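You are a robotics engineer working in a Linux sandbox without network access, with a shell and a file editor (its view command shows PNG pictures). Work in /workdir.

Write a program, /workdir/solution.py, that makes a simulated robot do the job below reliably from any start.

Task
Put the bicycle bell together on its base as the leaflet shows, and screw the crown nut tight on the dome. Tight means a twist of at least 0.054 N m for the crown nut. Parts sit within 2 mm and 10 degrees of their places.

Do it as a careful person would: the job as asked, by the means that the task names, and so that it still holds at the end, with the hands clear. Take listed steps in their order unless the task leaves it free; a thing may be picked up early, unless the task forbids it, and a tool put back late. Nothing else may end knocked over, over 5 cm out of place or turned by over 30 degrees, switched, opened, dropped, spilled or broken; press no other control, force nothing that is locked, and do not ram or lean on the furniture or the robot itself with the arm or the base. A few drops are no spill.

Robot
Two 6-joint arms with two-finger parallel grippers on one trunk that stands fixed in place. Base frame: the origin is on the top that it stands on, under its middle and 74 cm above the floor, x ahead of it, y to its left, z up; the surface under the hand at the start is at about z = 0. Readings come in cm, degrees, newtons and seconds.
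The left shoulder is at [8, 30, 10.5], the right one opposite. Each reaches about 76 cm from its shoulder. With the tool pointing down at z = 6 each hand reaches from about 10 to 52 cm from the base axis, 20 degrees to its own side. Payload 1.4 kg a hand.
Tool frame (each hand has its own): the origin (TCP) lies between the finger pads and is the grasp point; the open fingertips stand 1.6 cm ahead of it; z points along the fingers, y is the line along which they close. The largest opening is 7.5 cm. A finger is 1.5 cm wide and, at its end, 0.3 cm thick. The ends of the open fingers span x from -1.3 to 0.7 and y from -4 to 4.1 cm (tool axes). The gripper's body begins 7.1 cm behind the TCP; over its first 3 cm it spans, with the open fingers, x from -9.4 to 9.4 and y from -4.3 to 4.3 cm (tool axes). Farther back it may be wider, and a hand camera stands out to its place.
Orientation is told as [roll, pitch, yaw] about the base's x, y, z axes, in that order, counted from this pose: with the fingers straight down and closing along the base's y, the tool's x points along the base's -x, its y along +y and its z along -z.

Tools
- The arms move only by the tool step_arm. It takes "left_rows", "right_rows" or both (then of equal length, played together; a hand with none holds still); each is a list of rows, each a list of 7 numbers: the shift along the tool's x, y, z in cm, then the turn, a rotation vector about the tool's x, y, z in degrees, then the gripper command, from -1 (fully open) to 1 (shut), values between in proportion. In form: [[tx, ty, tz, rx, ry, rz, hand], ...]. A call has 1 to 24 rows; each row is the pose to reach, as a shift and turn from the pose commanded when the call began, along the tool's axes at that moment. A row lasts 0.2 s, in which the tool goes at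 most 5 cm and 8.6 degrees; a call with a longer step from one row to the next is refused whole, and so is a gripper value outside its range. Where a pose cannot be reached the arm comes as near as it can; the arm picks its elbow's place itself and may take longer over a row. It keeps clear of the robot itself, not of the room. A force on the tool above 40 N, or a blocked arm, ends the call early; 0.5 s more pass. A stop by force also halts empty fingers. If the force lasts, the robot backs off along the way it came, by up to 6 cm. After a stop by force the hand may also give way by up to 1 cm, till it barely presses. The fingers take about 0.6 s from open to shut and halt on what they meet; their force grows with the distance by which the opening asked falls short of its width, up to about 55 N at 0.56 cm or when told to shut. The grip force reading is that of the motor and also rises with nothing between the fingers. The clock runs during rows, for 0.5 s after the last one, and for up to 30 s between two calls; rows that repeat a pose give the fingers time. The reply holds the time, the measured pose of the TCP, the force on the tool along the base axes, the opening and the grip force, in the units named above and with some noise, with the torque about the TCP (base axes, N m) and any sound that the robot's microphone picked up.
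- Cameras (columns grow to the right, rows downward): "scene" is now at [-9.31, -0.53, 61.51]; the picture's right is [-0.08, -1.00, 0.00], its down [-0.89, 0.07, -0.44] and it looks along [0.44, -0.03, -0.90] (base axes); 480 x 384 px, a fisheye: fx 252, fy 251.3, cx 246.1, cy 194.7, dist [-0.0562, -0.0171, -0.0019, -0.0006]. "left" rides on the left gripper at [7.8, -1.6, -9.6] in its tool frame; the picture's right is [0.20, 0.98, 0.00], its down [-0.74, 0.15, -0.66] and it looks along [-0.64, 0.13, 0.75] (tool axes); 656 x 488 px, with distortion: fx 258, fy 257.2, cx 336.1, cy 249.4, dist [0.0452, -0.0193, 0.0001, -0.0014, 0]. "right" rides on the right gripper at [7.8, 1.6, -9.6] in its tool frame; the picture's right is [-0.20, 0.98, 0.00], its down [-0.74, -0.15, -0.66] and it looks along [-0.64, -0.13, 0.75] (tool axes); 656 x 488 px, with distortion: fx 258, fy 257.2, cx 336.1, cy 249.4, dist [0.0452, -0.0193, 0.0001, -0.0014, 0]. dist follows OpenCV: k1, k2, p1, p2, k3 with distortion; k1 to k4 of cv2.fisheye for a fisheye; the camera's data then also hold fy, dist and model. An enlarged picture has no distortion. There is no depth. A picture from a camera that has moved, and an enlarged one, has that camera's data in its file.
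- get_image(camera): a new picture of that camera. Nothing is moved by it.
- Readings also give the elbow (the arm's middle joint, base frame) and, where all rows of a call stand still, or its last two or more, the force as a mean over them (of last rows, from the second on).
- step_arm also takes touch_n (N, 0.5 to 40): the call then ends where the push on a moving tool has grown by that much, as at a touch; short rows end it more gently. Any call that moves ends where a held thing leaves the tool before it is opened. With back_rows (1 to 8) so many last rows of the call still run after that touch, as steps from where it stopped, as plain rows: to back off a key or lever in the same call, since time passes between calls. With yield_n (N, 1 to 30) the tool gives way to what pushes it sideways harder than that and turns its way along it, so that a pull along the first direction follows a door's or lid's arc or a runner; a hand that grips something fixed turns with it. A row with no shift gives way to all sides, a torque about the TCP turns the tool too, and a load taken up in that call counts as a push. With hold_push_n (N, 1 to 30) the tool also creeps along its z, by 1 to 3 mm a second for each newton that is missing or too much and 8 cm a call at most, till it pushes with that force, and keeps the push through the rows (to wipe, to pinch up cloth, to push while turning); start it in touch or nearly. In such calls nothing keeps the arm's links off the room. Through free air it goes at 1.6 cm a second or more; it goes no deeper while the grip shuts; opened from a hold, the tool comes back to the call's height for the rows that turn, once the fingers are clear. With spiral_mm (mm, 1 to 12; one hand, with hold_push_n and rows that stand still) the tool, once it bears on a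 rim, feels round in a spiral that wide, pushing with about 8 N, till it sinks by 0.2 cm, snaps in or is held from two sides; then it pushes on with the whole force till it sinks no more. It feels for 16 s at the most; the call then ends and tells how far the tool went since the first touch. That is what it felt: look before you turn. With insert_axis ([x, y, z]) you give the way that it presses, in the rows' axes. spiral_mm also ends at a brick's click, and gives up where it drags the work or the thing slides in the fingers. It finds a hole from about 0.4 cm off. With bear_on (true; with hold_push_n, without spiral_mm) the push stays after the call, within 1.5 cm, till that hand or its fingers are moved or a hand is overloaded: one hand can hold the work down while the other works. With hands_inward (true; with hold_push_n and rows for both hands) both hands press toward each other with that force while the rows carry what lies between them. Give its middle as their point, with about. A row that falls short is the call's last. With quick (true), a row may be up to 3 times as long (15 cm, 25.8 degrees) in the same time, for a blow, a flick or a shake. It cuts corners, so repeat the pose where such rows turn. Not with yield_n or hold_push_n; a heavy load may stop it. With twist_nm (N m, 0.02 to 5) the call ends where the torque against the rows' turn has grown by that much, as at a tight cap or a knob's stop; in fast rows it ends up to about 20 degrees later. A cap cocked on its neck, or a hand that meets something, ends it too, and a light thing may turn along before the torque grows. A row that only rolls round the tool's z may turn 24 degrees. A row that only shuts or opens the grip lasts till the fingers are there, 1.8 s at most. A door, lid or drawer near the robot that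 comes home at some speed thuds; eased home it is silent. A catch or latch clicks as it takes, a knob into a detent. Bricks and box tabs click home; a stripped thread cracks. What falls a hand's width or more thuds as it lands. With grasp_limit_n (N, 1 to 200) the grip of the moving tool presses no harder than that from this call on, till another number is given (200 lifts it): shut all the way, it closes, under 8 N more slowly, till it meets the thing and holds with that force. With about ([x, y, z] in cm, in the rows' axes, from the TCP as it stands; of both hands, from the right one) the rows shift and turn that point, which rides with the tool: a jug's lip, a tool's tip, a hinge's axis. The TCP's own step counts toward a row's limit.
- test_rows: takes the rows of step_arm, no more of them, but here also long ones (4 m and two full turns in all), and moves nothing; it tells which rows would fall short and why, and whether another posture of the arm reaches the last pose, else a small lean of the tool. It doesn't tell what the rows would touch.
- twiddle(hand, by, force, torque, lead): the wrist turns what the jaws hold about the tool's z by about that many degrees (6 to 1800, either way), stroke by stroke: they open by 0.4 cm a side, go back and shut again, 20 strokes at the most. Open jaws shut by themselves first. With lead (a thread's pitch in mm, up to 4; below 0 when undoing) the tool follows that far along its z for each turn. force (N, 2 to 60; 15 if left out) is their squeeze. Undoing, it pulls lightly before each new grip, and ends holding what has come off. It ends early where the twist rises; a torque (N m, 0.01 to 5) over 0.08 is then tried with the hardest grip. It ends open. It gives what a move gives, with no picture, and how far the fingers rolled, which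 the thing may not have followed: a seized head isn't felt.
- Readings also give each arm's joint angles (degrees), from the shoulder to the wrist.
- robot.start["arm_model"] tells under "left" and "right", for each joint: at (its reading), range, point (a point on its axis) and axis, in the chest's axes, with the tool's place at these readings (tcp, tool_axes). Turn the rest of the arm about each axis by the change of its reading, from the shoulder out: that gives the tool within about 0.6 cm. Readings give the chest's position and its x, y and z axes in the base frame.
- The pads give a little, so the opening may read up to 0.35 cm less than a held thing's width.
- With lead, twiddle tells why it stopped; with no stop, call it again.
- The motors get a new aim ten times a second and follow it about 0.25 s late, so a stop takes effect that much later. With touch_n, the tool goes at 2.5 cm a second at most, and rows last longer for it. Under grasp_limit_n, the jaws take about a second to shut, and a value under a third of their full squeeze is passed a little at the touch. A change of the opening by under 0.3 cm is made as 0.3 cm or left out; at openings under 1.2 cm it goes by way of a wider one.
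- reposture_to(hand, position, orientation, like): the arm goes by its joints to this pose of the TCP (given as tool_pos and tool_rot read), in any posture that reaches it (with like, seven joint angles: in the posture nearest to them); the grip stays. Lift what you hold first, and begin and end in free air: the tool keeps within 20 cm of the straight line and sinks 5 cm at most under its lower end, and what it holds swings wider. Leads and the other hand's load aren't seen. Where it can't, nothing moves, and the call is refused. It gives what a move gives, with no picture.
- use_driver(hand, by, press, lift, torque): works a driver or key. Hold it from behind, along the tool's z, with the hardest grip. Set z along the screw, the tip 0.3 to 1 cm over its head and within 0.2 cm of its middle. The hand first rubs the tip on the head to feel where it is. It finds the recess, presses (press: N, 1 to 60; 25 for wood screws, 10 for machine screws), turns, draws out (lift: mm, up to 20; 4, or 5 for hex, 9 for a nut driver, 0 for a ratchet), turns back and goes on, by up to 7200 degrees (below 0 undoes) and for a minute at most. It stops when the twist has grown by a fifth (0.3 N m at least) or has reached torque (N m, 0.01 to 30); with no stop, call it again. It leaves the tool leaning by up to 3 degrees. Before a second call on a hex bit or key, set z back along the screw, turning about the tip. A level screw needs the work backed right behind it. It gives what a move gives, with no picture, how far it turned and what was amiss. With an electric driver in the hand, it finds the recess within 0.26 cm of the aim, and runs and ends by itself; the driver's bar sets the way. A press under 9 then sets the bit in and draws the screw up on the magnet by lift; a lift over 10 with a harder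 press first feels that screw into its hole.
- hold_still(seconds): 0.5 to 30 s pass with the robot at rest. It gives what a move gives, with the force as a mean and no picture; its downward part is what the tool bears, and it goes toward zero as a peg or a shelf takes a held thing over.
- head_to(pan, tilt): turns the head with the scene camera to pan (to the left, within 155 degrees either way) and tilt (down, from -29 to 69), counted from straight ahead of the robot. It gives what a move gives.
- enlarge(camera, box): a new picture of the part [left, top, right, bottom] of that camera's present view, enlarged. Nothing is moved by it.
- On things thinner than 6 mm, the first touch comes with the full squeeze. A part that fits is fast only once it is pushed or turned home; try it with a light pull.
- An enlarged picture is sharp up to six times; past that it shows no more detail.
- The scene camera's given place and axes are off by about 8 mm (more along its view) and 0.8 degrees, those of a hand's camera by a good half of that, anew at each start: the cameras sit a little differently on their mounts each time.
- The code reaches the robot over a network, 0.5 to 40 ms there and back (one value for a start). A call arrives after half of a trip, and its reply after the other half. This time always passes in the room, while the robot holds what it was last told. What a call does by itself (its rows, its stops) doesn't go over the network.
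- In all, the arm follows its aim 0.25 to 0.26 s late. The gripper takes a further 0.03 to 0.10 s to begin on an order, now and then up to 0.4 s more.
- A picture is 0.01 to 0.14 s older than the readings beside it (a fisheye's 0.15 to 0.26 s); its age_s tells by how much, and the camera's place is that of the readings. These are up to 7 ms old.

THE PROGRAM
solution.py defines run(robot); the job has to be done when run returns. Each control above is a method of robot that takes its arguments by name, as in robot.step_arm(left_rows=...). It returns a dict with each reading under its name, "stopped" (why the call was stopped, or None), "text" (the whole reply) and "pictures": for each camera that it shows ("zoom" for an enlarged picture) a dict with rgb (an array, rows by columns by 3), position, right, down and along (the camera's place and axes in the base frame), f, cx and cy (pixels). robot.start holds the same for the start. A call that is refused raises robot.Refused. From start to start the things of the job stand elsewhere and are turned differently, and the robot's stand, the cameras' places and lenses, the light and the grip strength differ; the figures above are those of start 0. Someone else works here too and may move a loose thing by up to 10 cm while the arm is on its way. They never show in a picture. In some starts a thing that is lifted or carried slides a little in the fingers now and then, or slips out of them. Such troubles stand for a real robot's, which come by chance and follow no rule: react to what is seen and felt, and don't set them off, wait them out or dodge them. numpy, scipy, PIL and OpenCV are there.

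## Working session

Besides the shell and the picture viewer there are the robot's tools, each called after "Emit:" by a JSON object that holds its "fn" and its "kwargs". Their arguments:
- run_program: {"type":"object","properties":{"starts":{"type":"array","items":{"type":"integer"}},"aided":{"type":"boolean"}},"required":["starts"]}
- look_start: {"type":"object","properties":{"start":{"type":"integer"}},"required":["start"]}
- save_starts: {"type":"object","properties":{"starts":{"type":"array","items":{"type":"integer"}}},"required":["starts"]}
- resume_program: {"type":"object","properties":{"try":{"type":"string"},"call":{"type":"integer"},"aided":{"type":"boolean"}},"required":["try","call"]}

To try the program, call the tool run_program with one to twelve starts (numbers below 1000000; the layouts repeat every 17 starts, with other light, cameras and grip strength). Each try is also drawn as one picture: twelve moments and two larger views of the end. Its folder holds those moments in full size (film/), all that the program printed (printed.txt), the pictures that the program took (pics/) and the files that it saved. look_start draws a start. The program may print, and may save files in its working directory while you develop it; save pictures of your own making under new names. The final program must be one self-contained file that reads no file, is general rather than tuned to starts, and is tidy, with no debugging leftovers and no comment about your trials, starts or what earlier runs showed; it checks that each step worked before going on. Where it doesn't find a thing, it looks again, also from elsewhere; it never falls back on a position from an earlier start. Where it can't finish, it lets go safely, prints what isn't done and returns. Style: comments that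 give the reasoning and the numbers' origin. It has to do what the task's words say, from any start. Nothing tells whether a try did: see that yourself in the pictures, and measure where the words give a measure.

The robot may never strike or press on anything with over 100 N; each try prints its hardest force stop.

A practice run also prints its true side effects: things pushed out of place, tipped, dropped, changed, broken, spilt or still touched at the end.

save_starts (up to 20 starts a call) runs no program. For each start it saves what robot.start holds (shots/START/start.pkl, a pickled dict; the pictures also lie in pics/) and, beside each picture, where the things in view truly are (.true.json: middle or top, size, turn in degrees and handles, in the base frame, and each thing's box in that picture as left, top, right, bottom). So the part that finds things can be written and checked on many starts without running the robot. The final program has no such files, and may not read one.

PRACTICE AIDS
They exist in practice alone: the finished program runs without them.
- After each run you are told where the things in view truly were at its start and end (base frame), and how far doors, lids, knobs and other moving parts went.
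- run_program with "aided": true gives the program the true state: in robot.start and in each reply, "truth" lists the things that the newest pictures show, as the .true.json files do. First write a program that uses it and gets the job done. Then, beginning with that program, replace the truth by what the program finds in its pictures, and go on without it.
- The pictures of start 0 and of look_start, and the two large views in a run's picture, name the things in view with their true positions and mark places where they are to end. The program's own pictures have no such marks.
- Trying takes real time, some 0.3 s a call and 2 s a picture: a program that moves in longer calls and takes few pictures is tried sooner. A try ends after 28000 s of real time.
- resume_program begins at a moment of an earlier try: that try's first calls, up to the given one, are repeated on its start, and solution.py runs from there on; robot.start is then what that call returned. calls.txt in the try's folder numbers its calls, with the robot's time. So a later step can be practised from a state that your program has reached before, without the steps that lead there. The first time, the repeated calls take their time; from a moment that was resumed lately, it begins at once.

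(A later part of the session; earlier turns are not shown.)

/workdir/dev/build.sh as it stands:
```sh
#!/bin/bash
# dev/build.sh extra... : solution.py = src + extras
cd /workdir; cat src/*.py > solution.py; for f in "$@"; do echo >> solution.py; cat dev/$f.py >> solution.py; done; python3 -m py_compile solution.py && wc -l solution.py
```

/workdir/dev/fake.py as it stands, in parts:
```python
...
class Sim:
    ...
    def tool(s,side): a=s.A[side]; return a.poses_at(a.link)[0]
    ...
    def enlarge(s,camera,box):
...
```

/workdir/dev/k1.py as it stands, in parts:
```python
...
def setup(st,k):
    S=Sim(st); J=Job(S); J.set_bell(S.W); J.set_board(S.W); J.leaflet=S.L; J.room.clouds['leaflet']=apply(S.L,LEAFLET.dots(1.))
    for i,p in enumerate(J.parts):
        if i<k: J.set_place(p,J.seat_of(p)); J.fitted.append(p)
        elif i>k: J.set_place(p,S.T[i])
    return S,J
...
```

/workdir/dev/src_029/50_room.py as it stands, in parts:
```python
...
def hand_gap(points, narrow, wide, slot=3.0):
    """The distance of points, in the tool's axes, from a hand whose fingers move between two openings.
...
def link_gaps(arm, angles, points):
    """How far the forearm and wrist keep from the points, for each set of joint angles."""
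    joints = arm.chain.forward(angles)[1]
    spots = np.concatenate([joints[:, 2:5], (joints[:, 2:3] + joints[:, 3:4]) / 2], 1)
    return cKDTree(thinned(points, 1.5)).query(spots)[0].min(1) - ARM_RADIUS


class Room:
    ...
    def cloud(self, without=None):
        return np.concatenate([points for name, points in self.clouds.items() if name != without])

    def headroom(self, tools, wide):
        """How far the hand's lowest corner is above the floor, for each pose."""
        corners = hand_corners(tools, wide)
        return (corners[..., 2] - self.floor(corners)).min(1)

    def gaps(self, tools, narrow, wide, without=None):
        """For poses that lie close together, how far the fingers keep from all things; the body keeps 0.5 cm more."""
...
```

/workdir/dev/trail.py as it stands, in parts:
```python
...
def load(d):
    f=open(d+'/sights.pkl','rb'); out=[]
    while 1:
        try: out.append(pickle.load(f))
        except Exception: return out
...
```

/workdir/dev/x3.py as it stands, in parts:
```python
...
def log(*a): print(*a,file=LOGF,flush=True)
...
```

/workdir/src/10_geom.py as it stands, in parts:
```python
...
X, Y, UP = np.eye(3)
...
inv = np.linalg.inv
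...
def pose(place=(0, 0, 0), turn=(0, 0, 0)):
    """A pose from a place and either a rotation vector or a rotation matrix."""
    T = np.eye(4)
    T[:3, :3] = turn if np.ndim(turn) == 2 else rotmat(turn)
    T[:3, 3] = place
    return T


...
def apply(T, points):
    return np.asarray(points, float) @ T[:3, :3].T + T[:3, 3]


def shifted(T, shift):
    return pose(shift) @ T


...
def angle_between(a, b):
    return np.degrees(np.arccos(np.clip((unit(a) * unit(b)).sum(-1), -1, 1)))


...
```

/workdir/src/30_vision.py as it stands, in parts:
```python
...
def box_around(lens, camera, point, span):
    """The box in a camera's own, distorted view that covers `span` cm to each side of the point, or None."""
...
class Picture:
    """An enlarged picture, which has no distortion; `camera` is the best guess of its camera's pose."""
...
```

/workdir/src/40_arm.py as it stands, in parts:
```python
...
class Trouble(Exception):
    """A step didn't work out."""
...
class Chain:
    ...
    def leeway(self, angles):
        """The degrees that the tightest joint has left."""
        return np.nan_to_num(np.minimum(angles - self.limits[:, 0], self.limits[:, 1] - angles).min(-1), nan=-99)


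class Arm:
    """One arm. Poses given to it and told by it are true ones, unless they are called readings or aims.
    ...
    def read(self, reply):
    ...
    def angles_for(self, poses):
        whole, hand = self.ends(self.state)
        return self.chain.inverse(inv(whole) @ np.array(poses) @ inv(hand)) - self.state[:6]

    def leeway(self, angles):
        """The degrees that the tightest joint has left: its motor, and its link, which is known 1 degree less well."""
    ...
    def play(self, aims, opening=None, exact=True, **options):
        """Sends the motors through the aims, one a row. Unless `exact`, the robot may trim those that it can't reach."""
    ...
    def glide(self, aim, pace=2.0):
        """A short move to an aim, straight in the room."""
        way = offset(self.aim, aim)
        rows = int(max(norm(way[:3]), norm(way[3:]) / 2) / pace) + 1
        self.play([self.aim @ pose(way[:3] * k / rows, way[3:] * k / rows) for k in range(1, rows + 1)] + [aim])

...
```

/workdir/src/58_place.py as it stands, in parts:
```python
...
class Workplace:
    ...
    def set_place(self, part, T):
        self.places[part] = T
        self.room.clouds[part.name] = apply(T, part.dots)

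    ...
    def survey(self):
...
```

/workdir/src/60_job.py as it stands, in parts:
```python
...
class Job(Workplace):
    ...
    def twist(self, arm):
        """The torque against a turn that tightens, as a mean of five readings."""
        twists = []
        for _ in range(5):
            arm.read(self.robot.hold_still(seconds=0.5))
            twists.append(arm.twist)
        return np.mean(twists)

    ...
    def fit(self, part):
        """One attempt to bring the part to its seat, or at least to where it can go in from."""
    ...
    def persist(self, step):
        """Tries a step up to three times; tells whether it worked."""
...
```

```bash
cd /workdir; for f in runs/02*/log.txt; do grep -q "left the tool\|has slipped" $f && { echo "== $f"; grep -B4 -A1 "^stopped.*left the tool\|TROUBLE.*has slipped" $f | grep -v "slide\|orient" | cut -c1-200; }; done | head -150
```

```text
== runs/020_start121/log.txt
#93 t394 c71 part lever spring sup 0.78 n 354 [-0.11 -0.04  0.09 -0.    0.03 -0.31]
#94 t401 c71 part lever spring sup 0.77 n 353 [-0.01 -0.01  0.03 -0.01  0.04 -0.05]
grasped 0.55 0.58 [-0.02  0.   -0.11 -0.19 -0.01 -0.09]
lay down lever spring [20.41  0.16  1.96] 0.0
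stopped ['time_s: 407.9', "left joints allow a turn about the tool's z of: [200.0, -40.0]", 'stopped in row 6 (left hand): the held thing left the tool; the commanded pose is now the measured one']
TROUBLE lever spring the left hand was stopped on its way
--
#206 t701 c105 part double gear sup 0.85 n 298 [-0.09 -0.24  0.05  0.02  0.02  0.06]
#207 t704 c105 part double gear sup 0.85 n 292 [-0.05 -0.05  0.03  0.02  0.03  0.04]
#208 t706 c105 part double gear sup 0.85 n 291 [-0.03 -0.01  0.05  0.03  0.04  0.08]
grasped 1.68 1.8 [ 0.01 -0.02 -0.   -0.19 -0.17  0.05]
stopped ['time_s: 709.3', "right joints allow a turn about the tool's z of: [60.0, -180.0]", 'stopped in row 4 (right hand): the held thing left the tool; the commanded pose is now the measured one']
TROUBLE double gear the right hand was stopped as it rose
== runs/020_start130/log.txt
#244 t705 c142 base right sup 0.80 n 198 [-0.28 -0.55  0.17  0.26  0.01  0.04]
#245 t705 c142 watch keeper link sup 0.59 n 489 [ 0.12  0.26  0.14 -0.52 -0.25 -1.56]
#246 t705 c145 watch keeper link sup 0.88 n 471 [-0.    0.04  0.    0.06 -0.12 -1.59]
   at [-1.09 -0.99 -0.32] 0.9593714646639923 in hand [-0.    0.04  0.    0.06 -0.12 -1.59] lag [ 1.59  1.53 -0.26] [7.5 6.2 9. ] 2.77
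stopped ['time_s: 710.8', "left joints allow a turn about the tool's z of: [220.0, -20.0]", 'stopped in row 5 (left hand): the held thing left the tool; the commanded pose is now the measured one']
TROUBLE keeper link the keeper link has slipped out
#247 t725 c146 check base  sup 0.70 n 234 [-1.18 -1.11  0.    0.    0.    0.36]
== runs/020_start132/log.txt
#452 t1143 c171 part crown nut sup 0.78 n 180 [ 0.07 -0.08 -0.02  0.02  0.02  2.49]
#453 t1150 c171 part crown nut sup 0.79 n 192 [ 0.1  -0.01 -0.05  0.02  0.02  2.45]
grasped 1.31 1.42 [-0.01  0.09 -0.24  0.51 -0.04 -0.03]
lay down crown nut [20.17  0.15  2.11] 8.537736462515939e-07
stopped ['time_s: 1158.2', "right joints allow a turn about the tool's z of: [100.0, -140.0]", 'stopped in row 21 (right hand): the held thing left the tool; the commanded pose is now the measured one
TROUBLE crown nut the right hand was stopped on its way
== runs/026_start139/log.txt
#66 t178 c57 part lever spring sup 0.78 n 331 [-0.03 -0.14 -0.01  0.01  0.02 -0.17]
#67 t184 c57 part lever spring sup 0.77 n 331 [ 0.03  0.13 -0.02  0.01  0.01  0.19]
#68 t190 c57 part lever spring sup 0.78 n 331 [ 0.03  0.08 -0.02  0.   -0.    0.1 ]
grasped 0.56 0.58 [-0.07  0.    0.04 -0.01  0.62 -0.13]
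stopped ['time_s: 195.0', "left joints allow a turn about the tool's z of: [100.0, -140.0]", 'stopped in row 4 (left hand): the held thing left the tool; the commanded pose is now the measured one']
TROUBLE lever spring the left hand stopped short (stopped in row 4 (left hand): the held thing left the tool; the commanded pose is now the measured one)
--
stand by right 4.604969853873911 34.92689682909132
oracle left hand would fall short: row 1, 2, 8, 9 (row 1: joint 6 at its end (1 is at the shoulder); short by 7.6 cm and 131.0 degrees; another posture of the arm reaches the last pose)
#396 t1126 c249 base left sup 0.41 n 70 [-0.49  0.25 -0.09 -0.08 -0.7   0.63]
TROUBLE crown nut the left camera doesn't find the base where it was
stopped ['time_s: 1137.5', "left joints allow a turn about the tool's z of: [150.0, -90.0]", 'stopped in row 16 (left hand): the held thing left the tool; the commanded pose is now the measured one']
#397 t1144 c251 check base  sup 0.78 n 139 [-0.11 -0.04 -0.    0.   -0.    0.15]
== runs/026_start143/log.txt
PLAN lever spring left m1.88 sl0.0 pl1.4 [35.38 30.93  0.01] t0 [-6.  5. 66.] [-6.  5.  8.] [ 0.59 -0.01  0.18]
#58 t158 c54 part lever spring sup 0.80 n 346 [ 0.03  0.21  0.31 -0.    0.01  0.14]
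#59 t160 c55 part lever spring sup 0.72 n 342 [-0.12 -0.02  0.12 -0.    0.02 -0.04]
#60 t162 c55 part lever spring sup 0.70 n 339 [-0.08 -0.02 -0.04 -0.01 -0.01  0.01]
stopped ['time_s: 164.0', "left joints allow a turn about the tool's z of: [180.0, -60.0]", 'stopped in row 2 (left hand): the held thing left the tool; the commanded pose is now the measured one']
TROUBLE lever spring the left hand stopped short (stopped in row 2 (left hand): the held thing left the tool; the commanded pose is now the measured one)
== runs/026_start149/log.txt
#28 t95 c44 part thumb lever sup 0.81 n 248 [ 0.06  0.36 -0.01  0.    0.06  0.25]
#29 t97 c44 part thumb lever sup 0.76 n 231 [-0.03 -0.03  0.04 -0.    0.06 -0.01]
#30 t98 c44 part thumb lever sup 0.77 n 232 [-0.03  0.    0.03 -0.01  0.01 -0.  ]
grasped 1.32 1.4 [-0.12 -0.09  0.05 -0.18  0.13 -0.53]
stopped ['time_s: 103.0', "left joints allow a turn about the tool's z of: [150.0, -90.0]", 'stopped in row 4 (left hand): the held thing left the tool; the commanded pose is now the measured one']
TROUBLE thumb lever the left hand stopped short (stopped in row 4 (left hand): the held thing left the tool; the commanded pose is now the measured one)
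== runs/028_start180/log.txt
#192 t1126 c563 base left sup 0.76 n 175 [ 0.01  0.02 -0.04  0.03 -0.03  0.02]
#193 t1126 c563 base right sup 0.72 n 200 [ 0.03  0.   -0.    0.   -0.01 -0.04]
#194 t1126 c563 watch lever spring sup 0.74 n 341 [-0.01 -0.02  0.04 -0.62  0.22 -0.11]
   at [-0.05 -0.02 -0.31] 1.0440388339179076 in hand [-0.   -0.    0.   -0.59  0.19 -0.1 ] lag [ 0.   -0.04  0.05] [-0.7  1.2 -0.4] 0.53
stopped ['time_s: 1127.1', "left joints allow a turn about the tool's z of: [180.0, -60.0]", 'stopped in row 2 (left hand): the held thing left the tool; the commanded pose is now the measured one']
TROUBLE lever spring the left hand stopped short (stopped in row 2 (left hand): the held thing left the tool; the commanded pose is now the measured one)
== runs/028_start183/log.txt
#763 t1404 c333 part crown nut sup 0.73 n 375 [-0.09  0.01  0.08 -0.01 -0.   -0.94]
   miss [-0.05  0.06  0.04] False 0.0
grasped 1.33 1.42 [-0.03  0.07  0.13  0.22  0.02 -0.  ]
stopped ['time_s: 1410.7', "right joints allow a turn about the tool's z of: [80.0, -160.0]", 'stopped in row 9 (right hand): the held thing left the tool; the commanded pose is now the measured one']
TROUBLE crown nut the right hand stopped short (stopped in row 9 (right hand): the held thing left the tool; the commanded pose is now the measured one)
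== runs/029_start192/log.txt
#32 t97 c35 part thumb lever sup 0.75 n 244 [ 0.11 -0.02  0.08 -0.04  0.01  0.1 ]
   miss [-0.05  0.08 -0.01] False 0.0
grasped 0.81 0.91 [-0.09  0.17 -0.02  0.85  0.39  0.66]
stopped ['time_s: 102.9', "right joints allow a turn about the tool's z of: [160.0, -70.0]", 'stopped in row 4 (right hand): the held thing left the tool; the commanded pose is now the measured one']
TROUBLE thumb lever the right hand stopped short (stopped in row 4 (right hand): the held thing left the tool; the commanded pose is now the measured one)
== runs/029_start196/log.txt
#316 t798 c282 part bell dome sup 0.91 n 375 [-0.01  0.01  0.02 -0.03 -0.07  0.03]
   miss [0.05 0.08 0.01] False 0.0
grasped 5.68 5.8 [ 0.01 -0.03 -0.05  0.09  0.1   0.22]
stopped ['time_s: 804.5', "right joints allow a turn about the tool's z of: [130.0, -120.0]", 'heard: thud', 'stopped in row 8 (right hand): the held thing left the tool; the commanded pose is now the
TROUBLE bell dome the right hand stopped short (stopped in row 8 (right hand): the held thing left the tool; the commanded pose is now the measured one)
```

```bash
cd /workdir; cat dev/fake.py | head -150
```

```text
# a crude stand-in for the simulator, to shake out logic and planning faults
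exec(open('/workdir/dev/env.py').read())
def render(items,cam,f,c,size,rng):
    w,h=size; V=inv(cam); zb=np.full(w*h,0.,np.float32); ids=np.full(w*h,-1); tri=np.concatenate([t for t,_ in items]); col=np.concatenate([np.broadcast_to(k,(len(t),3)) for t,k in items])
    n=unit(np.cross(tri[:,1]-tri[:,0],tri[:,2]-tri[:,0])); col=col*(.55+.5*np.clip(n@unit(np.array([-.4,.3,.85])),-.3,1))[:,None]
    t=apply(V,tri); keep=((np.cross(t[:,1],t[:,2])*t[:,0]).sum(1)<-1e-9)&(t[...,2].min(1)>1); t,col=t[keep],col[keep]
    p=(t[...,:2]/t[...,2:]*f+c); lo=np.maximum(np.ceil(p.min(1)),0).astype(int); hi=np.minimum(np.floor(p.max(1)),(w-1,h-1)).astype(int); ok=(hi>=lo).all(1); t,col,p,lo,hi=[a[ok] for a in(t,col,p,lo,hi)]
    # scanlines
    rows=hi[:,1]-lo[:,1]+1; k=np.repeat(np.arange(len(t)),rows); y=lo[k,1]+np.arange(len(k))-np.repeat(np.cumsum(rows)-rows,rows)
    a=p[k]; b=np.roll(a,-1,1); dy=b[...,1]-a[...,1]; s=(y[:,None]-a[...,1])/np.where(np.abs(dy)<1e-9,1e-9,dy); x=a[...,0]+s*(b[...,0]-a[...,0]); v=(s>=0)&(s<=1)
    x0=np.maximum(np.ceil(np.where(v,x,1e9).min(1)),0); x1=np.minimum(np.floor(np.where(v,x,-1e9).max(1)),w-1); m=x1>=x0; k,y,x0,x1=k[m],y[m],x0[m].astype(int),x1[m].astype(int)
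    cnt=x1-x0+1; j=np.repeat(np.arange(len(k)),cnt); X=x0[j]+np.arange(len(j))-np.repeat(np.cumsum(cnt)-cnt,cnt); K=k[j]; Y=y[j]
    N=np.cross(t[:,1]-t[:,0],t[:,2]-t[:,0]); N/=(N*t[:,0]).sum(1)[:,None]; iz=(N[K,0]*(X-c[0])/f+N[K,1]*(Y-c[1])/f+N[K,2]).astype(np.float32); I=Y*w+X
    np.maximum.at(zb,I,iz); m=iz>=zb[I]; ids[I[m]]=K[m]
    im=np.r_[col,[[105,80,62]]][ids].reshape(h,w,3).astype(np.float32)
    return np.clip(cv2.GaussianBlur(im,(0,0),.9)+rng.normal(0,2,(h,w,1)),0,255).astype(np.uint8)
COL=[(190,45,35),(35,33,30),(235,225,200),(60,90,170),(62,64,68),(215,170,50),(215,170,50),(175,185,200),(200,150,40)]
def marks(solid):
    e=solid.ends[(solid.normals[:,0]==solid.normals[:,1]).all(1)]; nz=solid.normals[(solid.normals[:,0]==solid.normals[:,1]).all(1)][:,0,2]; out=[]
    for k in range(0,len(e),24):
        r=e[k:k+24]+UP*nz[k]*.004; t=np.concatenate([np.broadcast_to(r[:,0].mean(0),(24,1,3)),r],1); out.append(t if nz[k]>0 else t[:,::-1])
    return np.concatenate(out) if out else np.zeros((0,3,3))
class Sim:
    class Refused(Exception): pass
    def __init__(s,st,seed=0,slips=(),backlash=0.,moves=()):
        s.start=pickle.load(open(f'/workdir/shots/{st}/start.pkl','rb')); s.rng=np.random.default_rng(seed); s.parts=kit(); s.calls=0; s.slips=dict(slips); s.moves=dict(moves); s.backlash=backlash
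        TR={}
        for d in SURVEY:
            if int(d.split('start')[1])%17==st: TR.update(pickle.load(open(d+'/survey.pkl','rb'))[1])
        for c in('scene','left','right'):
            for x in json.load(open(f'/workdir/shots/{st}/pics/000_{c}.true.json'))['things']: TR.setdefault(x['name'],x)
        b=TR['bell base']['centre']; s.W=level(b[0],b[1],7.1); s.room=Room(); s.room.board=s.room.bell=s.W; L=TR['bell leaflet']; s.L=level(*L['centre'][:2],0,L['yaw']+90)@level(-9.65,0,0)
        s.T=true_poses(TR,s.W)
        for k,p in enumerate(s.parts):
            if s.T[k] is None: s.T[k]=s.W@level(7,1,-6.2,30); print('made up',p.name)
            if k in(1,4,7,8):
                if k==8 and st==13: s.T[k]=pose((43.5,8.2,.69),(0,90,0))
                s.T[k]=s.fall(p,s.T[k])
        s.A={}; s.held={}; s.marks=[marks(p.solid) for p in s.parts]; s.seated=set(); s.roll=0; s.worst={}
        for side in('left','right'):
            a=Arm(s,side); a.state=s.rng.normal(0,1,24)*a.SPREAD*.6*np.r_[np.ones(6),np.zeros(18)]; a.link=a.angles.copy(); a.mount=a.mount@pose(s.rng.normal(0,.2,3),s.rng.normal(0,.3,3)); s.A[side]=a
        s.herr=pose(s.rng.normal(0,.5,3),s.rng.normal(0,.45,3)); s.head=s.start['pictures']['scene']; s.log=print
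        s.static={'base':apply(s.W,BASE.dots(.15)),'leaflet':apply(s.L,LEAFLET.dots(1.)),'mast':MAST.dots(1.)}
    def fall(s,p,T):
        c=apply(T,p.middle); T=swung(T,c,lean_of(p,T)); cm=apply(T,p.dots.mean(0))
        turns=np.array([(*t,0) for l in range(1,37,2) for t in circle(l,n=36)]+[(0,0,0)]); d=(apply(T,p.dots[::2])-cm)@Rotation.from_rotvec(-turns,degrees=True).as_matrix()
        hs=(s.room.bearer(d+cm)-d[...,2]).max(1); k=hs.argmin(); return shifted(swung(T,cm,turns[k]),UP*(hs[k]-cm[2]))
    def tool(s,side): a=s.A[side]; return a.poses_at(a.link)[0]
    def reply(s,stopped=None,text=''):
        r=dict(stopped=stopped,text=text); s.calls+=1
        for side,a in s.A.items():
            r[side+'_tool_pos']=a.reading[:3,3].round(2); r[side+'_tool_rot']=Rotation.from_matrix(a.reading[:3,:3]@FINGERS_DOWN).as_euler('xyz',degrees=True).round(1)
            r[side+'_joint angles']=np.insert(a.angles,2,0).round(1); r[side+'_gripper_width']=a.width; r[side+'_ft_force']=np.zeros(3); r[side+'_ft_torque']=np.array([0,0,.15 if s.held.get(side,(0,))[0]==8 and 8 in s.seated else .02])
        for k in [k for k,(n,d) in s.moves.items() if s.calls>=n]:
            s.T[k]=s.fall(s.parts[k],shifted(s.T[k],s.moves.pop(k)[1])); s.log('SIM moved',k)
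        return r
    def seat(s,k):
        J=type('J',(),dict(parts=s.parts,bell=s.W,places=dict(zip(s.parts,s.T))))(); return Job.seat_of(J,s.parts[k])
    def step_arm(s,left_rows=None,right_rows=None,**o):
        side='left' if left_rows else 'right'; rows=np.array(left_rows or right_rows); a=s.A[side]; base=a.aim; prev=base; assert len(rows)<=24
        for r in rows:
            T=base@pose(r[:3],r[3:6]); d=offset(prev,T); prev=T
            if norm(d[:3])>5 or norm(d[3:])>8.6: raise s.Refused(f'step too long {d}')
        text=''
        for r in rows:
            T=base@pose(r[:3],r[3:6]); ang=a.chain.inverse(T,a.angles[None])[0]
            if a.chain.leeway(ang)<0: text='out of reach'; s.log('SIM out of reach',ang); break
            a.aim=T; a.angles=ang+s.rng.normal(0,.02,6); a.reading=a.chain.forward(a.angles)[0][0]; gap=np.r_[s.backlash,0,0,0,0,0]/2; a.link=np.clip(a.link,a.angles-gap,a.angles+gap)
            tool=s.tool(side); want=(1-r[6])*3.75
            if side in s.held:
                k,H=s.held[side]
                if not(k==8 and s.engaged8()): s.T[k]=tool@H
                if want>a.width+.1: del s.held[side]; s.release(k)
                elif k in s.slips and s.T[k][2,3]>6 and s.slips[k]:
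                    how=s.slips[k].pop(0); p=s.parts[k]; del s.held[side]; a.width=0.; a.aim=a.reading
                    while True:
                        spot=apply(s.W,(s.rng.uniform(-14,8),s.rng.uniform(-20,20),-6))
                        if norm(spot-s.W[:3,3]+UP*6)>8 and all(norm(spot[:2]-X[:2,3])>5 for X in s.T): break
                    s.T[k]=s.fall(p,shifted(p.lying(p.rests[how%len(p.rests)],[s.rng.uniform(0,360)])[0],spot)) if how>=0 else s.W@level(0,0,.62)@level(.3,1.2,0,40)
                    s.log('SIM slip',p.name,s.T[k][:3,3],tilt_of(s.T[k])); return s.reply('slipped','the thing left the hand')
            if side not in s.held:
                if want<a.width:
                    for k,p in enumerate(s.parts):
                        d=apply(inv(tool)@s.T[k],p.dots); m=(d[:,2]<TIP)&(d[:,0]<FRONT)&(d[:,0]>np.interp(d[:,2],FINGER[:,0],FINGER[:,1]))&(np.abs(d[:,1])<a.width/2+.05)&(d[:,2]>-3)
                        if m.sum()>2 and want<np.ptp(d[m,1]) and (k==8 or 8 not in s.seated) and (k==8 or not s.engaged8()):
                            y=(d[m,1].max()+d[m,1].min())/2; H=shifted(inv(tool)@s.T[k],(0,-y,0)); s.held[side]=(k,H); want=np.ptp(d[m,1])-.08
                            if k!=8: s.seated.discard(k)
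                            break
                a.width=want
            things=dict(s.static,**{p.name:apply(T,p.dots[::2]) for k,(p,T) in enumerate(zip(s.parts,s.T)) if s.held.get(side,(-1,))[0]!=k}); o_=s.A['left' if side=='right' else 'right']
            things['other']=apply(s.tool(o_.side),BODYDOTS)
            for n,d in things.items():
                d=d[norm(d-tool[:3,3],axis=1)<23]; g=hand_gap(apply(inv(tool),d),a.width,a.width).min(initial=9)
                if g<-.08 and g<s.worst.get((side,n,s.calls//8),0): s.worst[side,n,s.calls//8]=g
            g=s.room.headroom(tool[None],a.width)[0]
            if g<-.05: s.worst[side,'floor',s.calls//8]=g
        return s.reply(None,text)
    def test_rows(s,left_rows=None,right_rows=None):
        side='left' if left_rows else 'right'; rows=np.array(left_rows or right_rows); a=s.A[side]; assert len(rows)<=24
        ang=[a.angles]
        for r in rows: ang.append(a.chain.inverse(a.aim@pose(r[:3],r[3:6]),np.nan_to_num(ang[-1])[None])[0])
        ang=np.array(ang[1:]); bad=np.nonzero(a.chain.leeway(ang)<0)[0]
        return dict(text=f'rows {bad} would fall short: joint {ang[max(bad[0]-1,0)].round()} {ang[bad[0]].round()} {ang[-1].round()}' if len(bad) else 'all fine')
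    def engaged8(s): d=offset(s.seat(8),s.T[8]); return norm(d[:2])<.15 and d[2]<.45
    def release(s,k):
        p=s.parts[k]; S=p.like(min([s.seat(j) for j in ((5,6) if k in(5,6) else (k,))],key=lambda X:norm(X[:3,3]-s.T[k][:3,3])),s.T[k]); m=apply(S,p.holes)-apply(s.T[k],p.holes)
        if k==8 and s.engaged8(): return
        if norm(m[:,:2],axis=1).max()<.12 and -m[:,2].min()<p.rise: s.T[k]=S@level(0,0,0,yaw_of(inv(S)@s.T[k])*(len(p.holes)==1)); s.seated.add(k); s.log('SIM seated',p.name,m.round(2).tolist(),'call',s.calls)
        else:
            h=apply(s.T[k],p.dots)[:,2].min(); t=tilt_of(s.T[k]); s.T[k]=s.fall(p,s.T[k] if norm(m[0,:2])>6 else shifted(s.T[k],(-9,0,0))); s.log('SIM released',p.name,f'from {h-apply(s.T[k],p.dots)[:,2].min():.1f} tilt {t:.0f} -> {tilt_of(s.T[k]):.0f}')
    def twiddle(s,hand,by,**o):
        a=s.A[hand]; s.held.pop(hand,None); d=offset(s.seat(8),s.T[8]); z=max(0,d[2]-.14); s.T[8]=shifted(s.seat(8),UP*z); a.width=2.2; a.aim=a.reading
        if z==0: s.seated.add(8)
        return s.reply('twist' if z==0 else None,'fingers rolled: 720')
    def hold_still(s,seconds): return s.reply()
    def head_to(s,pan,tilt):
        R=rotmat((0,0,pan))@rotmat((0,tilt,0))@np.array([[0,0,1],[-1,0,0],[0,-1,0.]]); s.head=dict(s.head,position=np.array([-8.5,0,61.8]),right=R[:,0],down=R[:,1],along=R[:,2]); return s.reply()
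    def get_image(s,camera): return dict(s.reply(),pictures={camera:s.head})
    def enlarge(s,camera,box):
        L=s.head if camera=='scene' else s.start['pictures'][camera]; cam=camera_pose(L)@s.herr if camera=='scene' else s.tool(camera)@s.A[camera].mount
        K=np.array([[L['f'],0,L['cx']],[0,L['fy'],L['cy']],[0,0,1.]]); l,t,r,b=box; pts=np.array([[[l,(t+b)/2],[r,(t+b)/2],[(l+r)/2,t],[(l+r)/2,b]]],float)
        u=(cv2.fisheye.undistortPoints if camera=='scene' else cv2.undistortPoints)(pts,K,L['dist']).reshape(-1,2); size=(480,480) if camera=='scene' else (656,489)
        f=size[0]/(u[1,0]-u[0,0]); c=np.array(size)/2-f*np.array([u[:2,0].mean(),u[2:,1].mean()])
        bt=BASE.triangles; plinth=(bt[...,2].max(1)<-.5)&((bt[...,2].max(1)<-3.5)|((np.abs(np.abs(bt[...,1])-3.6).max(1)<.61)))
        items=[(apply(s.W,bt[plinth]),(55,80,115)),(apply(s.W,bt[~plinth]),(200,205,210)),(apply(s.W,BOARD.triangles[:24]),(190,150,103)),(apply(s.W,BOARD.triangles[24:]),(130,95,60)),(apply(s.L,LEAFLET.triangles),(240,220,190))]
        for p,T,k,m in zip(s.parts,s.T,COL,s.marks): items+=[(apply(T,p.solid.triangles),k),(apply(T,m),(15,12,10) if k[0]>70 else (120,120,120))]
        for side,a in s.A.items():
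            items.append((apply(s.tool(side),fingers(a.width).triangles),(48,45,45)))
            if camera!=side: items.append((a.solid(a.link).triangles[len(fingers(1).triangles):],(60,58,58)))
        return dict(s.reply(),pictures={'zoom':dict(rgb=render(items,cam,f,c,size,s.rng),f=f,cx=c[0],cy=c[1])})
BODYDOTS=(block(*BODY[0])+block(*BODY[1])+fingers(7.5)).dots(1.5)
if __name__=='__main__':
    import ast; st=int(sys.argv[1]); kw=ast.literal_eval(sys.argv[2]) if len(sys.argv)>2 else {}
    d=f'/workdir/fk/{st}{kw.pop("tag","")}'; os.system(f'rm -rf {d}; mkdir -p {d}'); os.chdir(d); exec(open('/workdir/dev/x3.py').read())
    ribs_show=lambda *a:1.
    S=Sim(st,**kw); S.log=lambda *a:(log(*a),print(*a) if 'seated' not in a[0] else 0); t0=time.time(); run(S)
    print(st,'seated',sorted(S.seated),'calls',S.calls,'time',round(time.time()-t0),'touch',[(k,round(float(v),2)) for k,v in S.worst.items()])
```

```bash
cd /workdir; cat > dev/x8.py <<'EOF'
# drop bench
class Stop(Exception): pass
PICS=[0]; DROP=[0]; TRUTH={}; CAP=600
_enlarged=enlarged
def enlarged(robot,name,lens,camera,cast,point,span):
    box=box_around(lens,camera,point,span)
    if not box: return None
    r=robot.enlarge(camera=name,box=box); PICS[0]+=1
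    for t in r.get('truth') or []: TRUTH[t['name']]=(t.get('centre'),t.get('yaw'),t.get('size'),PICS[0])
    if PICS[0]>CAP or time.time()-T00>75*60: raise Stop()
    return Picture(r['pictures']['zoom'],camera,cast)
_wide=Arm.wide_view
def _wide2(self): PICS[0]+=1; return _wide(self)
Arm.wide_view=_wide2
_swing=Arm.swing
def _swing2(self,aims):
    if DROP[0] and self.opening==0:
        DROP[0]=0; k=int(RNG.integers(2,12)) if RNG.random()<.65 else int(RNG.integers(2,len(aims)+2)); k=min(k,len(aims))
        self.play(aims[:k],exact=False); log('DROP at row',k,'of',len(aims),self.tool[:3,3],'pics',PICS[0])
        self.play([self.aim]*3,min(self.width+1.6,7.5),exact=False); self.opening=0; raise Trouble('dropped on purpose')
    return _swing(self,aims)
Arm.swing=_swing2
_note=note
def note(*w):
    if w[0]=='tight':
        log('tight',w[2])
        if w[2]:
            arm=w[1]
            for k in range(14):
                arm.glide(arm.aim@pose(turn=2.5*UP),pace=1.0); tw=JOB.twist(arm)-w[3]; log('OVER',k,round(tw,3),round(arm.angles[5],1))
                if tw>.4 or arm.angles[5]<arm.chain.limits[-1,0]+4: break
        return
    _note(*w)
    if w[0] in('PLAN','TROUBLE'): log('   truth',[(k,v) for k,v in TRUTH.items() if w[1].split()[-1] in k],'pics',PICS[0])
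def run(robot):
    global RNG,JOB,T00
    T00=time.time(); RNG=np.random.default_rng(int(np.asarray(robot.start['pictures']['scene']['rgb']).sum())); JOB=job=Job(robot)
    take=job.take
    try:
        job.survey(); y=job.bell[1,3]; P=job.parts
        if -9.5<y<-4.5 or .5<y<5.5: plan=[(0,3,1),(1,3,1),(2,2,1),(3,3,1),(4,2,1)]
        elif -4.5<=y<=.5: plan=[(4,3,1),(5,3,1),(6,1,1),(7,2,1),(8,3,1)]
        else: plan=[(7,2,1),(8,2,1),(0,3,0),(1,2,0),(2,2,0),(3,2,0),(4,2,0),(5,2,0)]
        log('PLAN of bench',plan)
        for k,drops,insert in plan:
            part=P[k]; left=[drops]; patience=10.
            def take2(hold):
                take(hold)
                if hold.goal is not None and left[0]: left[0]-=1; DROP[0]=1
                elif hold.goal is not None and not insert: left[0]=-1; hold.goal=None
            job.take=take2
            while part not in job.fitted and left[0]>=0 and patience>0:
                try: patience-=.5; job.fit(part)
                except job.mishaps as trouble:
                    note('TROUBLE',part.name,trouble); DROP[0]=0
                    patience-=5.5 if isinstance(trouble,Lost) else -.5 if 'purpose' in str(trouble) else 2.5 if 'no hand can take' in str(trouble) else .5
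                    job.persist(job.recover)
            log('RESULT',part.name,'ok' if part in job.fitted or left[0]<0 else 'FAILED','pics',PICS[0])
            if insert and part not in job.fitted and k in(0,4,7): break
    except Stop: log('STOP',PICS[0])
    except job.mishaps as trouble: log('ABORT',trouble)
EOF
dev/build.sh x3 x8; sed "s#exec(open('/workdir/dev/x3.py').read())#exec(open('/workdir/dev/x3.py').read()); exec(open('/workdir/dev/x8.py').read().replace('CAP=600','CAP=330'))#" dev/fake.py > dev/fake8.py; export OMP_NUM_THREADS=1; (timeout 560 python3 dev/fake8.py 5 "{'seed':1}" > /tmp/f1.txt 2>&1 & timeout 560 python3 dev/fake8.py 1 "{'seed':2}" > /tmp/f2.txt 2>&1; wait); tail -20 /tmp/f1.txt /tmp/f2.txt; grep -h "DROP\|RESULT\|TROUBLE\|STOP\|OVER\|^twist" fk/5/log.txt fk/1/log.txt | cut -c1-150
```

```text
2630 solution.py
DROP at row 10 of 16 [ 34.84 -19.87  13.82] pics 50
TROUBLE bell dome dropped on purpose
DROP at row 11 of 39 [ 33.28 -19.83  16.49] pics 68
TROUBLE bell dome dropped on purpose
TROUBLE bell dome the right hand has no free way
RESULT bell dome ok pics 128
DROP at row 7 of 34 [35.43  6.34 11.21] pics 146
TROUBLE crown nut dropped on purpose
DROP at row 2 of 14 [35.42  6.55  7.77] pics 164
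TROUBLE crown nut dropped on purpose
twist 38 0.12980672575079097 0.019964890045128015 -80.48581227023259 5.0
twist 38 0.12978276116488743 0.019964890045128015 -77.99296837473915 7.5
OVER 0 0.13 -75.6
OVER 1 0.13 -73.2
OVER 2 0.13 -70.8
OVER 3 0.13 -68.4
OVER 4 0.13 -66.0
OVER 5 0.13 -63.7
OVER 6 0.13 -61.3
OVER 7 0.13 -59.0
OVER 8 0.13 -56.6
OVER 9 0.13 -54.3
OVER 10 0.13 -52.0
OVER 11 0.13 -49.7
OVER 12 0.13 -47.3
OVER 13 0.13 -45.1
RESULT crown nut ok pics 234
TROUBLE thumb lever the fingers missed the thumb lever
TROUBLE thumb lever the fingers missed the thumb lever
TROUBLE thumb lever the fingers missed the thumb lever
TROUBLE thumb lever the fingers missed the thumb lever
TROUBLE thumb lever the fingers missed the thumb lever
STOP 331
DROP at row 2 of 13 [31.87  7.08  9.98] pics 50
TROUBLE thumb lever dropped on purpose
DROP at row 10 of 12 [24.02 -6.34 12.73] pics 68
TROUBLE thumb lever dropped on purpose
TROUBLE thumb lever the fingers missed the thumb lever
DROP at row 2 of 11 [14.91 -6.26  7.78] pics 104
TROUBLE thumb lever dropped on purpose
TROUBLE thumb lever the fingers missed the thumb lever
TROUBLE thumb lever no hand can take the thumb lever as it lies
TROUBLE thumb lever no hand can take the thumb lever as it lies
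TROUBLE thumb lever no hand can take the thumb lever as it lies
RESULT thumb lever FAILED pics 158tail: option used in invalid context -- 2
```

```bash
cd /workdir; cat /tmp/f1.txt /tmp/f2.txt | cut -c1-200; grep -h "PLAN\|grasped\|TROUBLE\|DROP\|inspect\|lay down" fk/5/log.txt | tail -32 | cut -c1-170; echo; grep -h "PLAN\|grasped\|TROUBLE\|DROP\|inspect\|lay down" fk/1/log.txt | cut -c1-170;  grep -B8 "no free way" fk/5/log.txt | cut -c1-250
```

```text
made up lever spring
SIM released bell dome from 10.9 tilt 3 -> 0
SIM released bell dome from 13.4 tilt 10 -> 0
SIM released bell dome from 0.5 tilt 0 -> 0
SIM released crown nut from 9.4 tilt 5 -> 0
SIM released crown nut from 6.0 tilt 3 -> 0
The crown nut is tight: the wrist felt 0.13 N m.
5 seated [7, 8] calls 643 time 178 touch [(('right', 'floor', 17), -0.38), (('left', 'thumb lever', 64), -0.21), (('right', 'thumb lever', 67), -0.21), (('right', 'thumb lever', 68), -0.18), (('left',
SIM released thumb lever from 6.4 tilt 2 -> 0
SIM released thumb lever from 10.9 tilt 0 -> 17
SIM released thumb lever from -0.1 tilt 17 -> 15
SIM released thumb lever from 5.8 tilt 15 -> 17
SIM released thumb lever from -0.0 tilt 17 -> 15
1 seated [] calls 259 time 127 touch [(('right', 'rotor arm', 21), -0.21), (('right', 'rotor arm', 22), -0.13)]
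PLAN crown nut right m3.22 sl0.0 pl1.40 as0.00 [36.95  8.72  0.  ] t0 [  0.   0. -56.] [  0.   0. 105.] [0.   0.   0.17]
grasped 1.3054945037262802 1.42 [ 0.01  0.01  0.03  0.07  0.03 -0.04]
DROP at row 7 of 34 [35.43  6.34 11.21] pics 146
TROUBLE crown nut dropped on purpose
#106 t0 c100 inspect crown nut 1.36 t0 sup 0.84 n 375 [-0.02  0.02 -0.02 -0.   -0.01 11.03]
PLAN crown nut right m3.61 sl0.0 pl1.17 as0.00 [35.42  6.48  0.03] t0 [ -0.   0. 131.] [  0.   0. 105.] [0.   0.   0.17]
grasped 1.3062408186895729 1.42 [ 0.02  0.    0.    0.01 -0.02  0.03]
DROP at row 2 of 14 [35.42  6.55  7.77] pics 164
TROUBLE crown nut dropped on purpose
#117 t0 c115 inspect crown nut 1.32 t0 sup 0.85 n 375 [ 0.04  0.02 -0.03  0.   -0.02  9.63]
PLAN crown nut right m3.39 sl0.0 pl0.82 as0.00 [35.52  6.53  0.02] t0 [ 0. -0. -5.] [  0.   0. 105.] [0.   0.   0.17]
grasped 1.3038231984115118 1.42 [-0.02 -0.02 -0.04 -0.04  0.07  0.03]
#193 t0 c147 inspect thumb lever 1.18 t0 sup 0.78 n 274 [ 0.8   0.09 -0.03  0.01  0.01  0.04]
PLAN thumb lever left m2.51 sl0.0 pl1.40 as0.00 [40.36  1.64  1.73] t0 [  0. -35.   0.] [  0. -35.   0.] [-2.43  0.    0.19]
grasped 0.0 1.4 [-0.01 -0.01  0.02  0.18 -0.01 -0.06]
TROUBLE thumb lever the fingers missed the thumb lever
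#202 t0 c154 inspect thumb lever 1.11 t0 sup 0.79 n 260 [ 0.79  0.08  0.   -0.01 -0.02  0.12]
PLAN thumb lever right m2.51 sl0.0 pl1.40 as0.00 [40.36  1.61  1.73] t0 [ -0. -35.   0.] [  0. -35.   0.] [-2.43  0.    0.19]
grasped 0.0 1.4 [-0.04 -0.01 -0.02 -0.11 -0.02 -0.01]
TROUBLE thumb lever the fingers missed the thumb lever
#211 t0 c161 inspect thumb lever 1.17 t0 sup 0.81 n 245 [ 0.79  0.08 -0.01  0.    0.01  0.01]
PLAN thumb lever left m1.51 sl0.0 pl1.40 as0.00 [40.34  1.62  1.72] t0 [  0. -35.   0.] [  0. -35.   0.] [-2.43  0.    0.19]
grasped 0.0 1.4 [ 0.01 -0.01  0.03  0.08  0.01  0.14]
TROUBLE thumb lever the fingers missed the thumb lever
#220 t0 c169 inspect thumb lever 1.15 t0 sup 0.77 n 269 [ 0.81  0.07  0.01  0.01 -0.01  0.11]
PLAN thumb lever right m1.51 sl0.0 pl1.40 as0.00 [40.37  1.62  1.71] t0 [  0. -35.   0.] [  0. -35.   0.] [-2.43  0.    0.19]
grasped 0.0 1.4 [ 0.    0.    0.01  0.01 -0.   -0.08]
TROUBLE thumb lever the fingers missed the thumb lever
#229 t0 c176 inspect thumb lever 1.15 t0 sup 0.81 n 235 [ 0.78  0.09 -0.   -0.    0.01  0.04]
PLAN thumb lever left m1.74 sl0.0 pl1.40 as0.00 [40.36  1.63  1.7 ] t0 [-0.  0.  0.] TURN [-2.65  0.    0.12]
grasped 0.0 1.4 [-0.   -0.02  0.01 -0.04 -0.15  0.02]
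TROUBLE thumb lever the fingers missed the thumb lever

PLAN of bench [(0, 3, 1), (1, 3, 1), (2, 2, 1), (3, 3, 1), (4, 2, 1)]
#26 t0 c38 inspect thumb lever 1.18 t0 sup 0.77 n 275 [ 0.82  0.1  -0.03  0.01  0.01 -0.12]
PLAN thumb lever right m3.47 sl0.0 pl1.40 as0.00 [34.55  7.17  1.73] t0 [ 0. -5. 90.] [ 0. -5. 90.] [-2.65  0.03  0.32]
grasped 0.830810338564962 0.91 [-0.02  0.01 -0.01 -0.09  0.04 -0.02]
DROP at row 2 of 13 [31.87  7.08  9.98] pics 50
TROUBLE thumb lever dropped on purpose
#36 t0 c52 inspect thumb lever 1.15 t0 sup 0.80 n 257 [ 0.79  0.12 -0.05 -0.01 -0.02 -0.  ]
PLAN thumb lever right m3.41 sl0.0 pl1.40 as0.00 [34.54  7.17  1.7 ] t0 [-0. -5. -0.] [ 0. -5. -0.] [-2.61  0.    0.12]
grasped 1.3206759110179058 1.4 [-0.   -0.02 -0.01 -0.03 -0.03 -0.06]
DROP at row 10 of 12 [24.02 -6.34 12.73] pics 68
TROUBLE thumb lever dropped on purpose
#46 t0 c67 inspect thumb lever 1.10 t17 sup 0.79 n 256 [  0.92   0.04   0.81   0.06 -17.02  -0.14]
PLAN thumb lever left m-0.81 sl0.0 pl1.40 as0.00 [17.74 -6.33  0.88] t17 [ -0.  -3. 180.] TURN [-1.47  0.   -0.14]
grasped 1.2753301325543092 0.81 [-0.04  0.   -0.03  0.18  0.3  -0.15]
TROUBLE thumb lever the fingers missed the thumb lever
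#55 t0 c84 inspect thumb lever 1.21 t15 sup 0.86 n 235 [  1.18   0.28   0.72  -0.15 -14.89  -0.01]
PLAN thumb lever right m0.51 sl0.25 pl0.43 as-0.13 [18.12 -5.99  0.86] t15 [ -0. -10.  -0.] [-0.  5. -0.] [-2.66 -0.14  0.3 ]
grasped 1.321620694341057 1.4 [-0.01 -0.04 -0.02 -0.05  0.02 -0.16]
DROP at row 2 of 11 [14.91 -6.26  7.78] pics 104
TROUBLE thumb lever dropped on purpose
#65 t0 c97 inspect thumb lever 1.11 t17 sup 0.78 n 274 [  0.86   0.05   0.77   0.03 -17.04  -0.2 ]
PLAN thumb lever right m-0.76 sl0.0 pl1.40 as0.00 [17.75 -6.24  0.88] t17 [ -0.  -3. 180.] TURN [-1.47  0.   -0.14]
grasped 1.275340927345245 0.81 [0.02 0.04 0.02 0.01 0.05 0.  ]
TROUBLE thumb lever the fingers missed the thumb lever
#74 t0 c106 inspect thumb lever 1.10 t15 sup 0.75 n 259 [  0.85   0.01   0.79   0.13 -14.69  -0.19]
TROUBLE thumb lever no hand can take the thumb lever as it lies
#77 t0 c113 inspect thumb lever 1.14 t15 sup 0.82 n 254 [  0.86   0.1    0.77  -0.   -14.95  -0.12]
TROUBLE thumb lever no hand can take the thumb lever as it lies
#80 t0 c127 inspect thumb lever 1.18 t15 sup 0.81 n 250 [  0.9   -0.     0.76   0.15 -14.79  -0.16]
TROUBLE thumb lever no hand can take the thumb lever as it lies
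   slide [-0.    0.01  0.04]
   miss [-0.01 -0.   -1.  ] False 0.15
#51 t0 c59 orient right sup 0.84 n 211 [-0.01  0.    0.01 -0.    0.06  0.02]
#52 t0 c59 part bell dome sup 0.98 n 304 [ 0.   -0.   -0.01  0.02  0.01 -2.34]
   slide [-0.    0.01  0.04]
   miss [-0. -0. -0.] False 0.15
   touch [ 0.04 -0.01 -0.41] [ 0.03 -0.01 -0.  ] [0. 0. 0.]
grasped 5.736527679349781 5.8 [ 0.01  0.    0.42 -0.01  0.09  0.04]
TROUBLE bell dome the right hand has no free way
```

```bash
cd /workdir; cat > /tmp/t.py <<'EOF'
sys_argv=['x','1','0','0']
import sys; sys.argv=sys_argv
exec(open('/workdir/dev/k1.py').read())
S,J=setup(1,0); p=J.parts[0]
cams,name,T,T0=pickle.load(open('/workdir/fk/1/n080.pkl','rb')); T=shifted(T,S.W[:3,3]-pickle.load(open('/workdir/fk/1/sights.pkl','rb'))[4][:3,3]); J.set_place(p,T); print(T, apply(T,(-2.645,0,.5)))
for arm in J.arms:
    tools=T@p.grips; lean=angle_between(tools[:,:3,2],-UP); k=lean<43; print(arm.side,'lean',k.sum())
    hr=J.room.headroom(tools,p.widths+.4); k&=hr>0; print('headroom',k.sum())
    ang=arm.angles_for(tools[k]); lw=arm.leeway(ang); print('leeway',(lw>1.5).sum())
    idx=np.nonzero(k)[0][lw>1.5]; ang=ang[lw>1.5]
    g=J.room.gaps(tools[idx],p.widths[idx],p.widths[idx]+.4,p.name); lg=link_gaps(arm,ang,J.room.cloud())
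    for i,a,b,an in list(zip(idx,g,lg,ang))[::3]:
        near={n:round(float(hand_gap(apply(inv(tools[i]),c),p.widths[i],p.widths[i]+.4).min()),2) for n,c in J.room.clouds.items() if n!=p.name}
        print(i,p.widths[i],round(lean[i]),round(float(a),2),round(b,2),{n:v for n,v in near.items() if v<.7})
EOF
python3 /tmp/t.py
```

```text
made up lever spring
[[ 0.967  0.002 -0.255 17.671]
 [-0.003  1.    -0.002 -6.957]
 [ 0.255  0.003  0.967  0.788]
 [ 0.     0.     0.     1.   ]] [14.986 -6.95   0.596]
left lean 99
headroom 85
leeway 64
33 1.4 30 -0.67 9.01 {'mast': -0.17, 'rotor arm': -0.31}
36 1.4 15 -0.31 10.71 {'mast': 0.38, 'rotor arm': -0.31}
39 1.4 0 -0.29 6.39 {'base': 0.62, 'rotor arm': -0.29}
85 1.4 40 -2.29 6.63 {'mast': -1.79, 'rotor arm': -0.33}
88 1.4 25 -0.67 9.99 {'mast': -0.17, 'rotor arm': -0.31}
91 1.4 10 -0.3 9.42 {'rotor arm': -0.3}
94 1.4 5 -0.28 5.07 {'base': 0.17, 'rotor arm': -0.28}
119 1.4 25 -2.4 6.84 {'base': -1.95, 'rotor arm': -0.3}
122 1.4 10 -0.31 11.19 {'base': 0.47, 'rotor arm': -0.31}
125 1.4 5 -0.32 8.28 {'rotor arm': -0.32}
128 1.4 20 -0.88 4.69 {'mast': -0.38, 'rotor arm': -0.35}
174 1.4 25 -2.34 6.88 {'base': -1.92, 'rotor arm': -0.28}
177 1.4 10 -0.3 11.25 {'base': 0.47, 'rotor arm': -0.3}
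180 1.4 5 -0.31 8.31 {'rotor arm': -0.31}
183 1.4 20 -0.88 4.71 {'mast': -0.38, 'rotor arm': -0.33}
234 0.91 15 -0.32 7.95 {'rotor arm': -0.32}
237 0.91 25 -0.31 7.83 {'rotor arm': -0.31}
240 0.91 16 -0.3 8.41 {'rotor arm': -0.3}
243 0.91 18 -0.31 7.96 {'rotor arm': -0.31}
411 0.81 30 -0.67 9.75 {'mast': -0.17, 'rotor arm': 0.25}
588 0.81 20 -2.27 7.27 {'base': -1.95, 'rotor arm': 0.5}
591 0.81 5 -0.28 11.04 {'base': 0.13, 'rotor arm': 0.13}
right lean 99
headroom 85
leeway 60
33 1.4 30 -0.67 6.41 {'mast': -0.17, 'rotor arm': -0.31}
36 1.4 15 -0.31 10.38 {'mast': 0.38, 'rotor arm': -0.31}
39 1.4 0 -0.29 5.93 {'base': 0.62, 'rotor arm': -0.29}
85 1.4 40 -2.29 2.79 {'mast': -1.79, 'rotor arm': -0.33}
88 1.4 25 -0.67 8.02 {'mast': -0.17, 'rotor arm': -0.31}
91 1.4 10 -0.3 9.05 {'rotor arm': -0.3}
94 1.4 5 -0.28 4.58 {'base': 0.17, 'rotor arm': -0.28}
122 1.4 10 -0.31 9.73 {'base': 0.47, 'rotor arm': -0.31}
125 1.4 5 -0.32 5.22 {'rotor arm': -0.32}
128 1.4 20 -0.88 0.12 {'mast': -0.38, 'rotor arm': -0.35}
177 1.4 10 -0.3 9.86 {'base': 0.47, 'rotor arm': -0.3}
180 1.4 5 -0.31 5.27 {'rotor arm': -0.31}
183 1.4 20 -0.88 0.09 {'mast': -0.38, 'rotor arm': -0.33}
218 0.91 16 -0.32 6.35 {'rotor arm': -0.32}
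221 0.91 29 -0.3 8.83 {'rotor arm': -0.3}
224 0.91 18 -0.31 6.66 {'rotor arm': -0.31}
227 0.91 16 -0.31 5.91 {'rotor arm': -0.31}
230 0.91 25 -0.35 6.12 {'rotor arm': -0.35}
410 0.81 35 -1.4 5.87 {'mast': -0.9, 'rotor arm': 0.13}
413 0.81 20 -0.07 10.68 {'mast': 0.43, 'rotor arm': 0.48}
```

```bash
cd /workdir; for f in runs/02[89]*/log.txt; do grep "^PLAN\|^grasped\|^TROUBLE" $f | grep -A2 "sl0.25\|sl0.04" | cut -c1-140 | sed "s#^#$(echo $f | cut -c6-17) #"; done | head -70
```

```text
028_start180 PLAN lever spring right m-1.90 sl0.25 pl0.4 [ 38.82 -17.63   0.54] t24 [ -1. -13. -25.] TURN [-0.53  0.02  0.2 ]
028_start180 TROUBLE lever spring the lever spring isn't where it was seen
028_start180 PLAN lever spring right m-1.75 sl0.25 pl0.4 [ 38.86 -17.67   0.48] t22 [  1. -15. -26.] TURN [0.07 0.02 0.2 ]
028_start180 grasped 0.49 0.58 [-0.    0.14 -0.02 -0.4  -0.33  1.68]
028_start180 PLAN lever spring left m1.87 sl0.0 pl0.9 [29.88 14.17  0.03] t0 [-11.   0.   7.] [-11.   0.   9.] [ 0.   -0.02  0.18]
```

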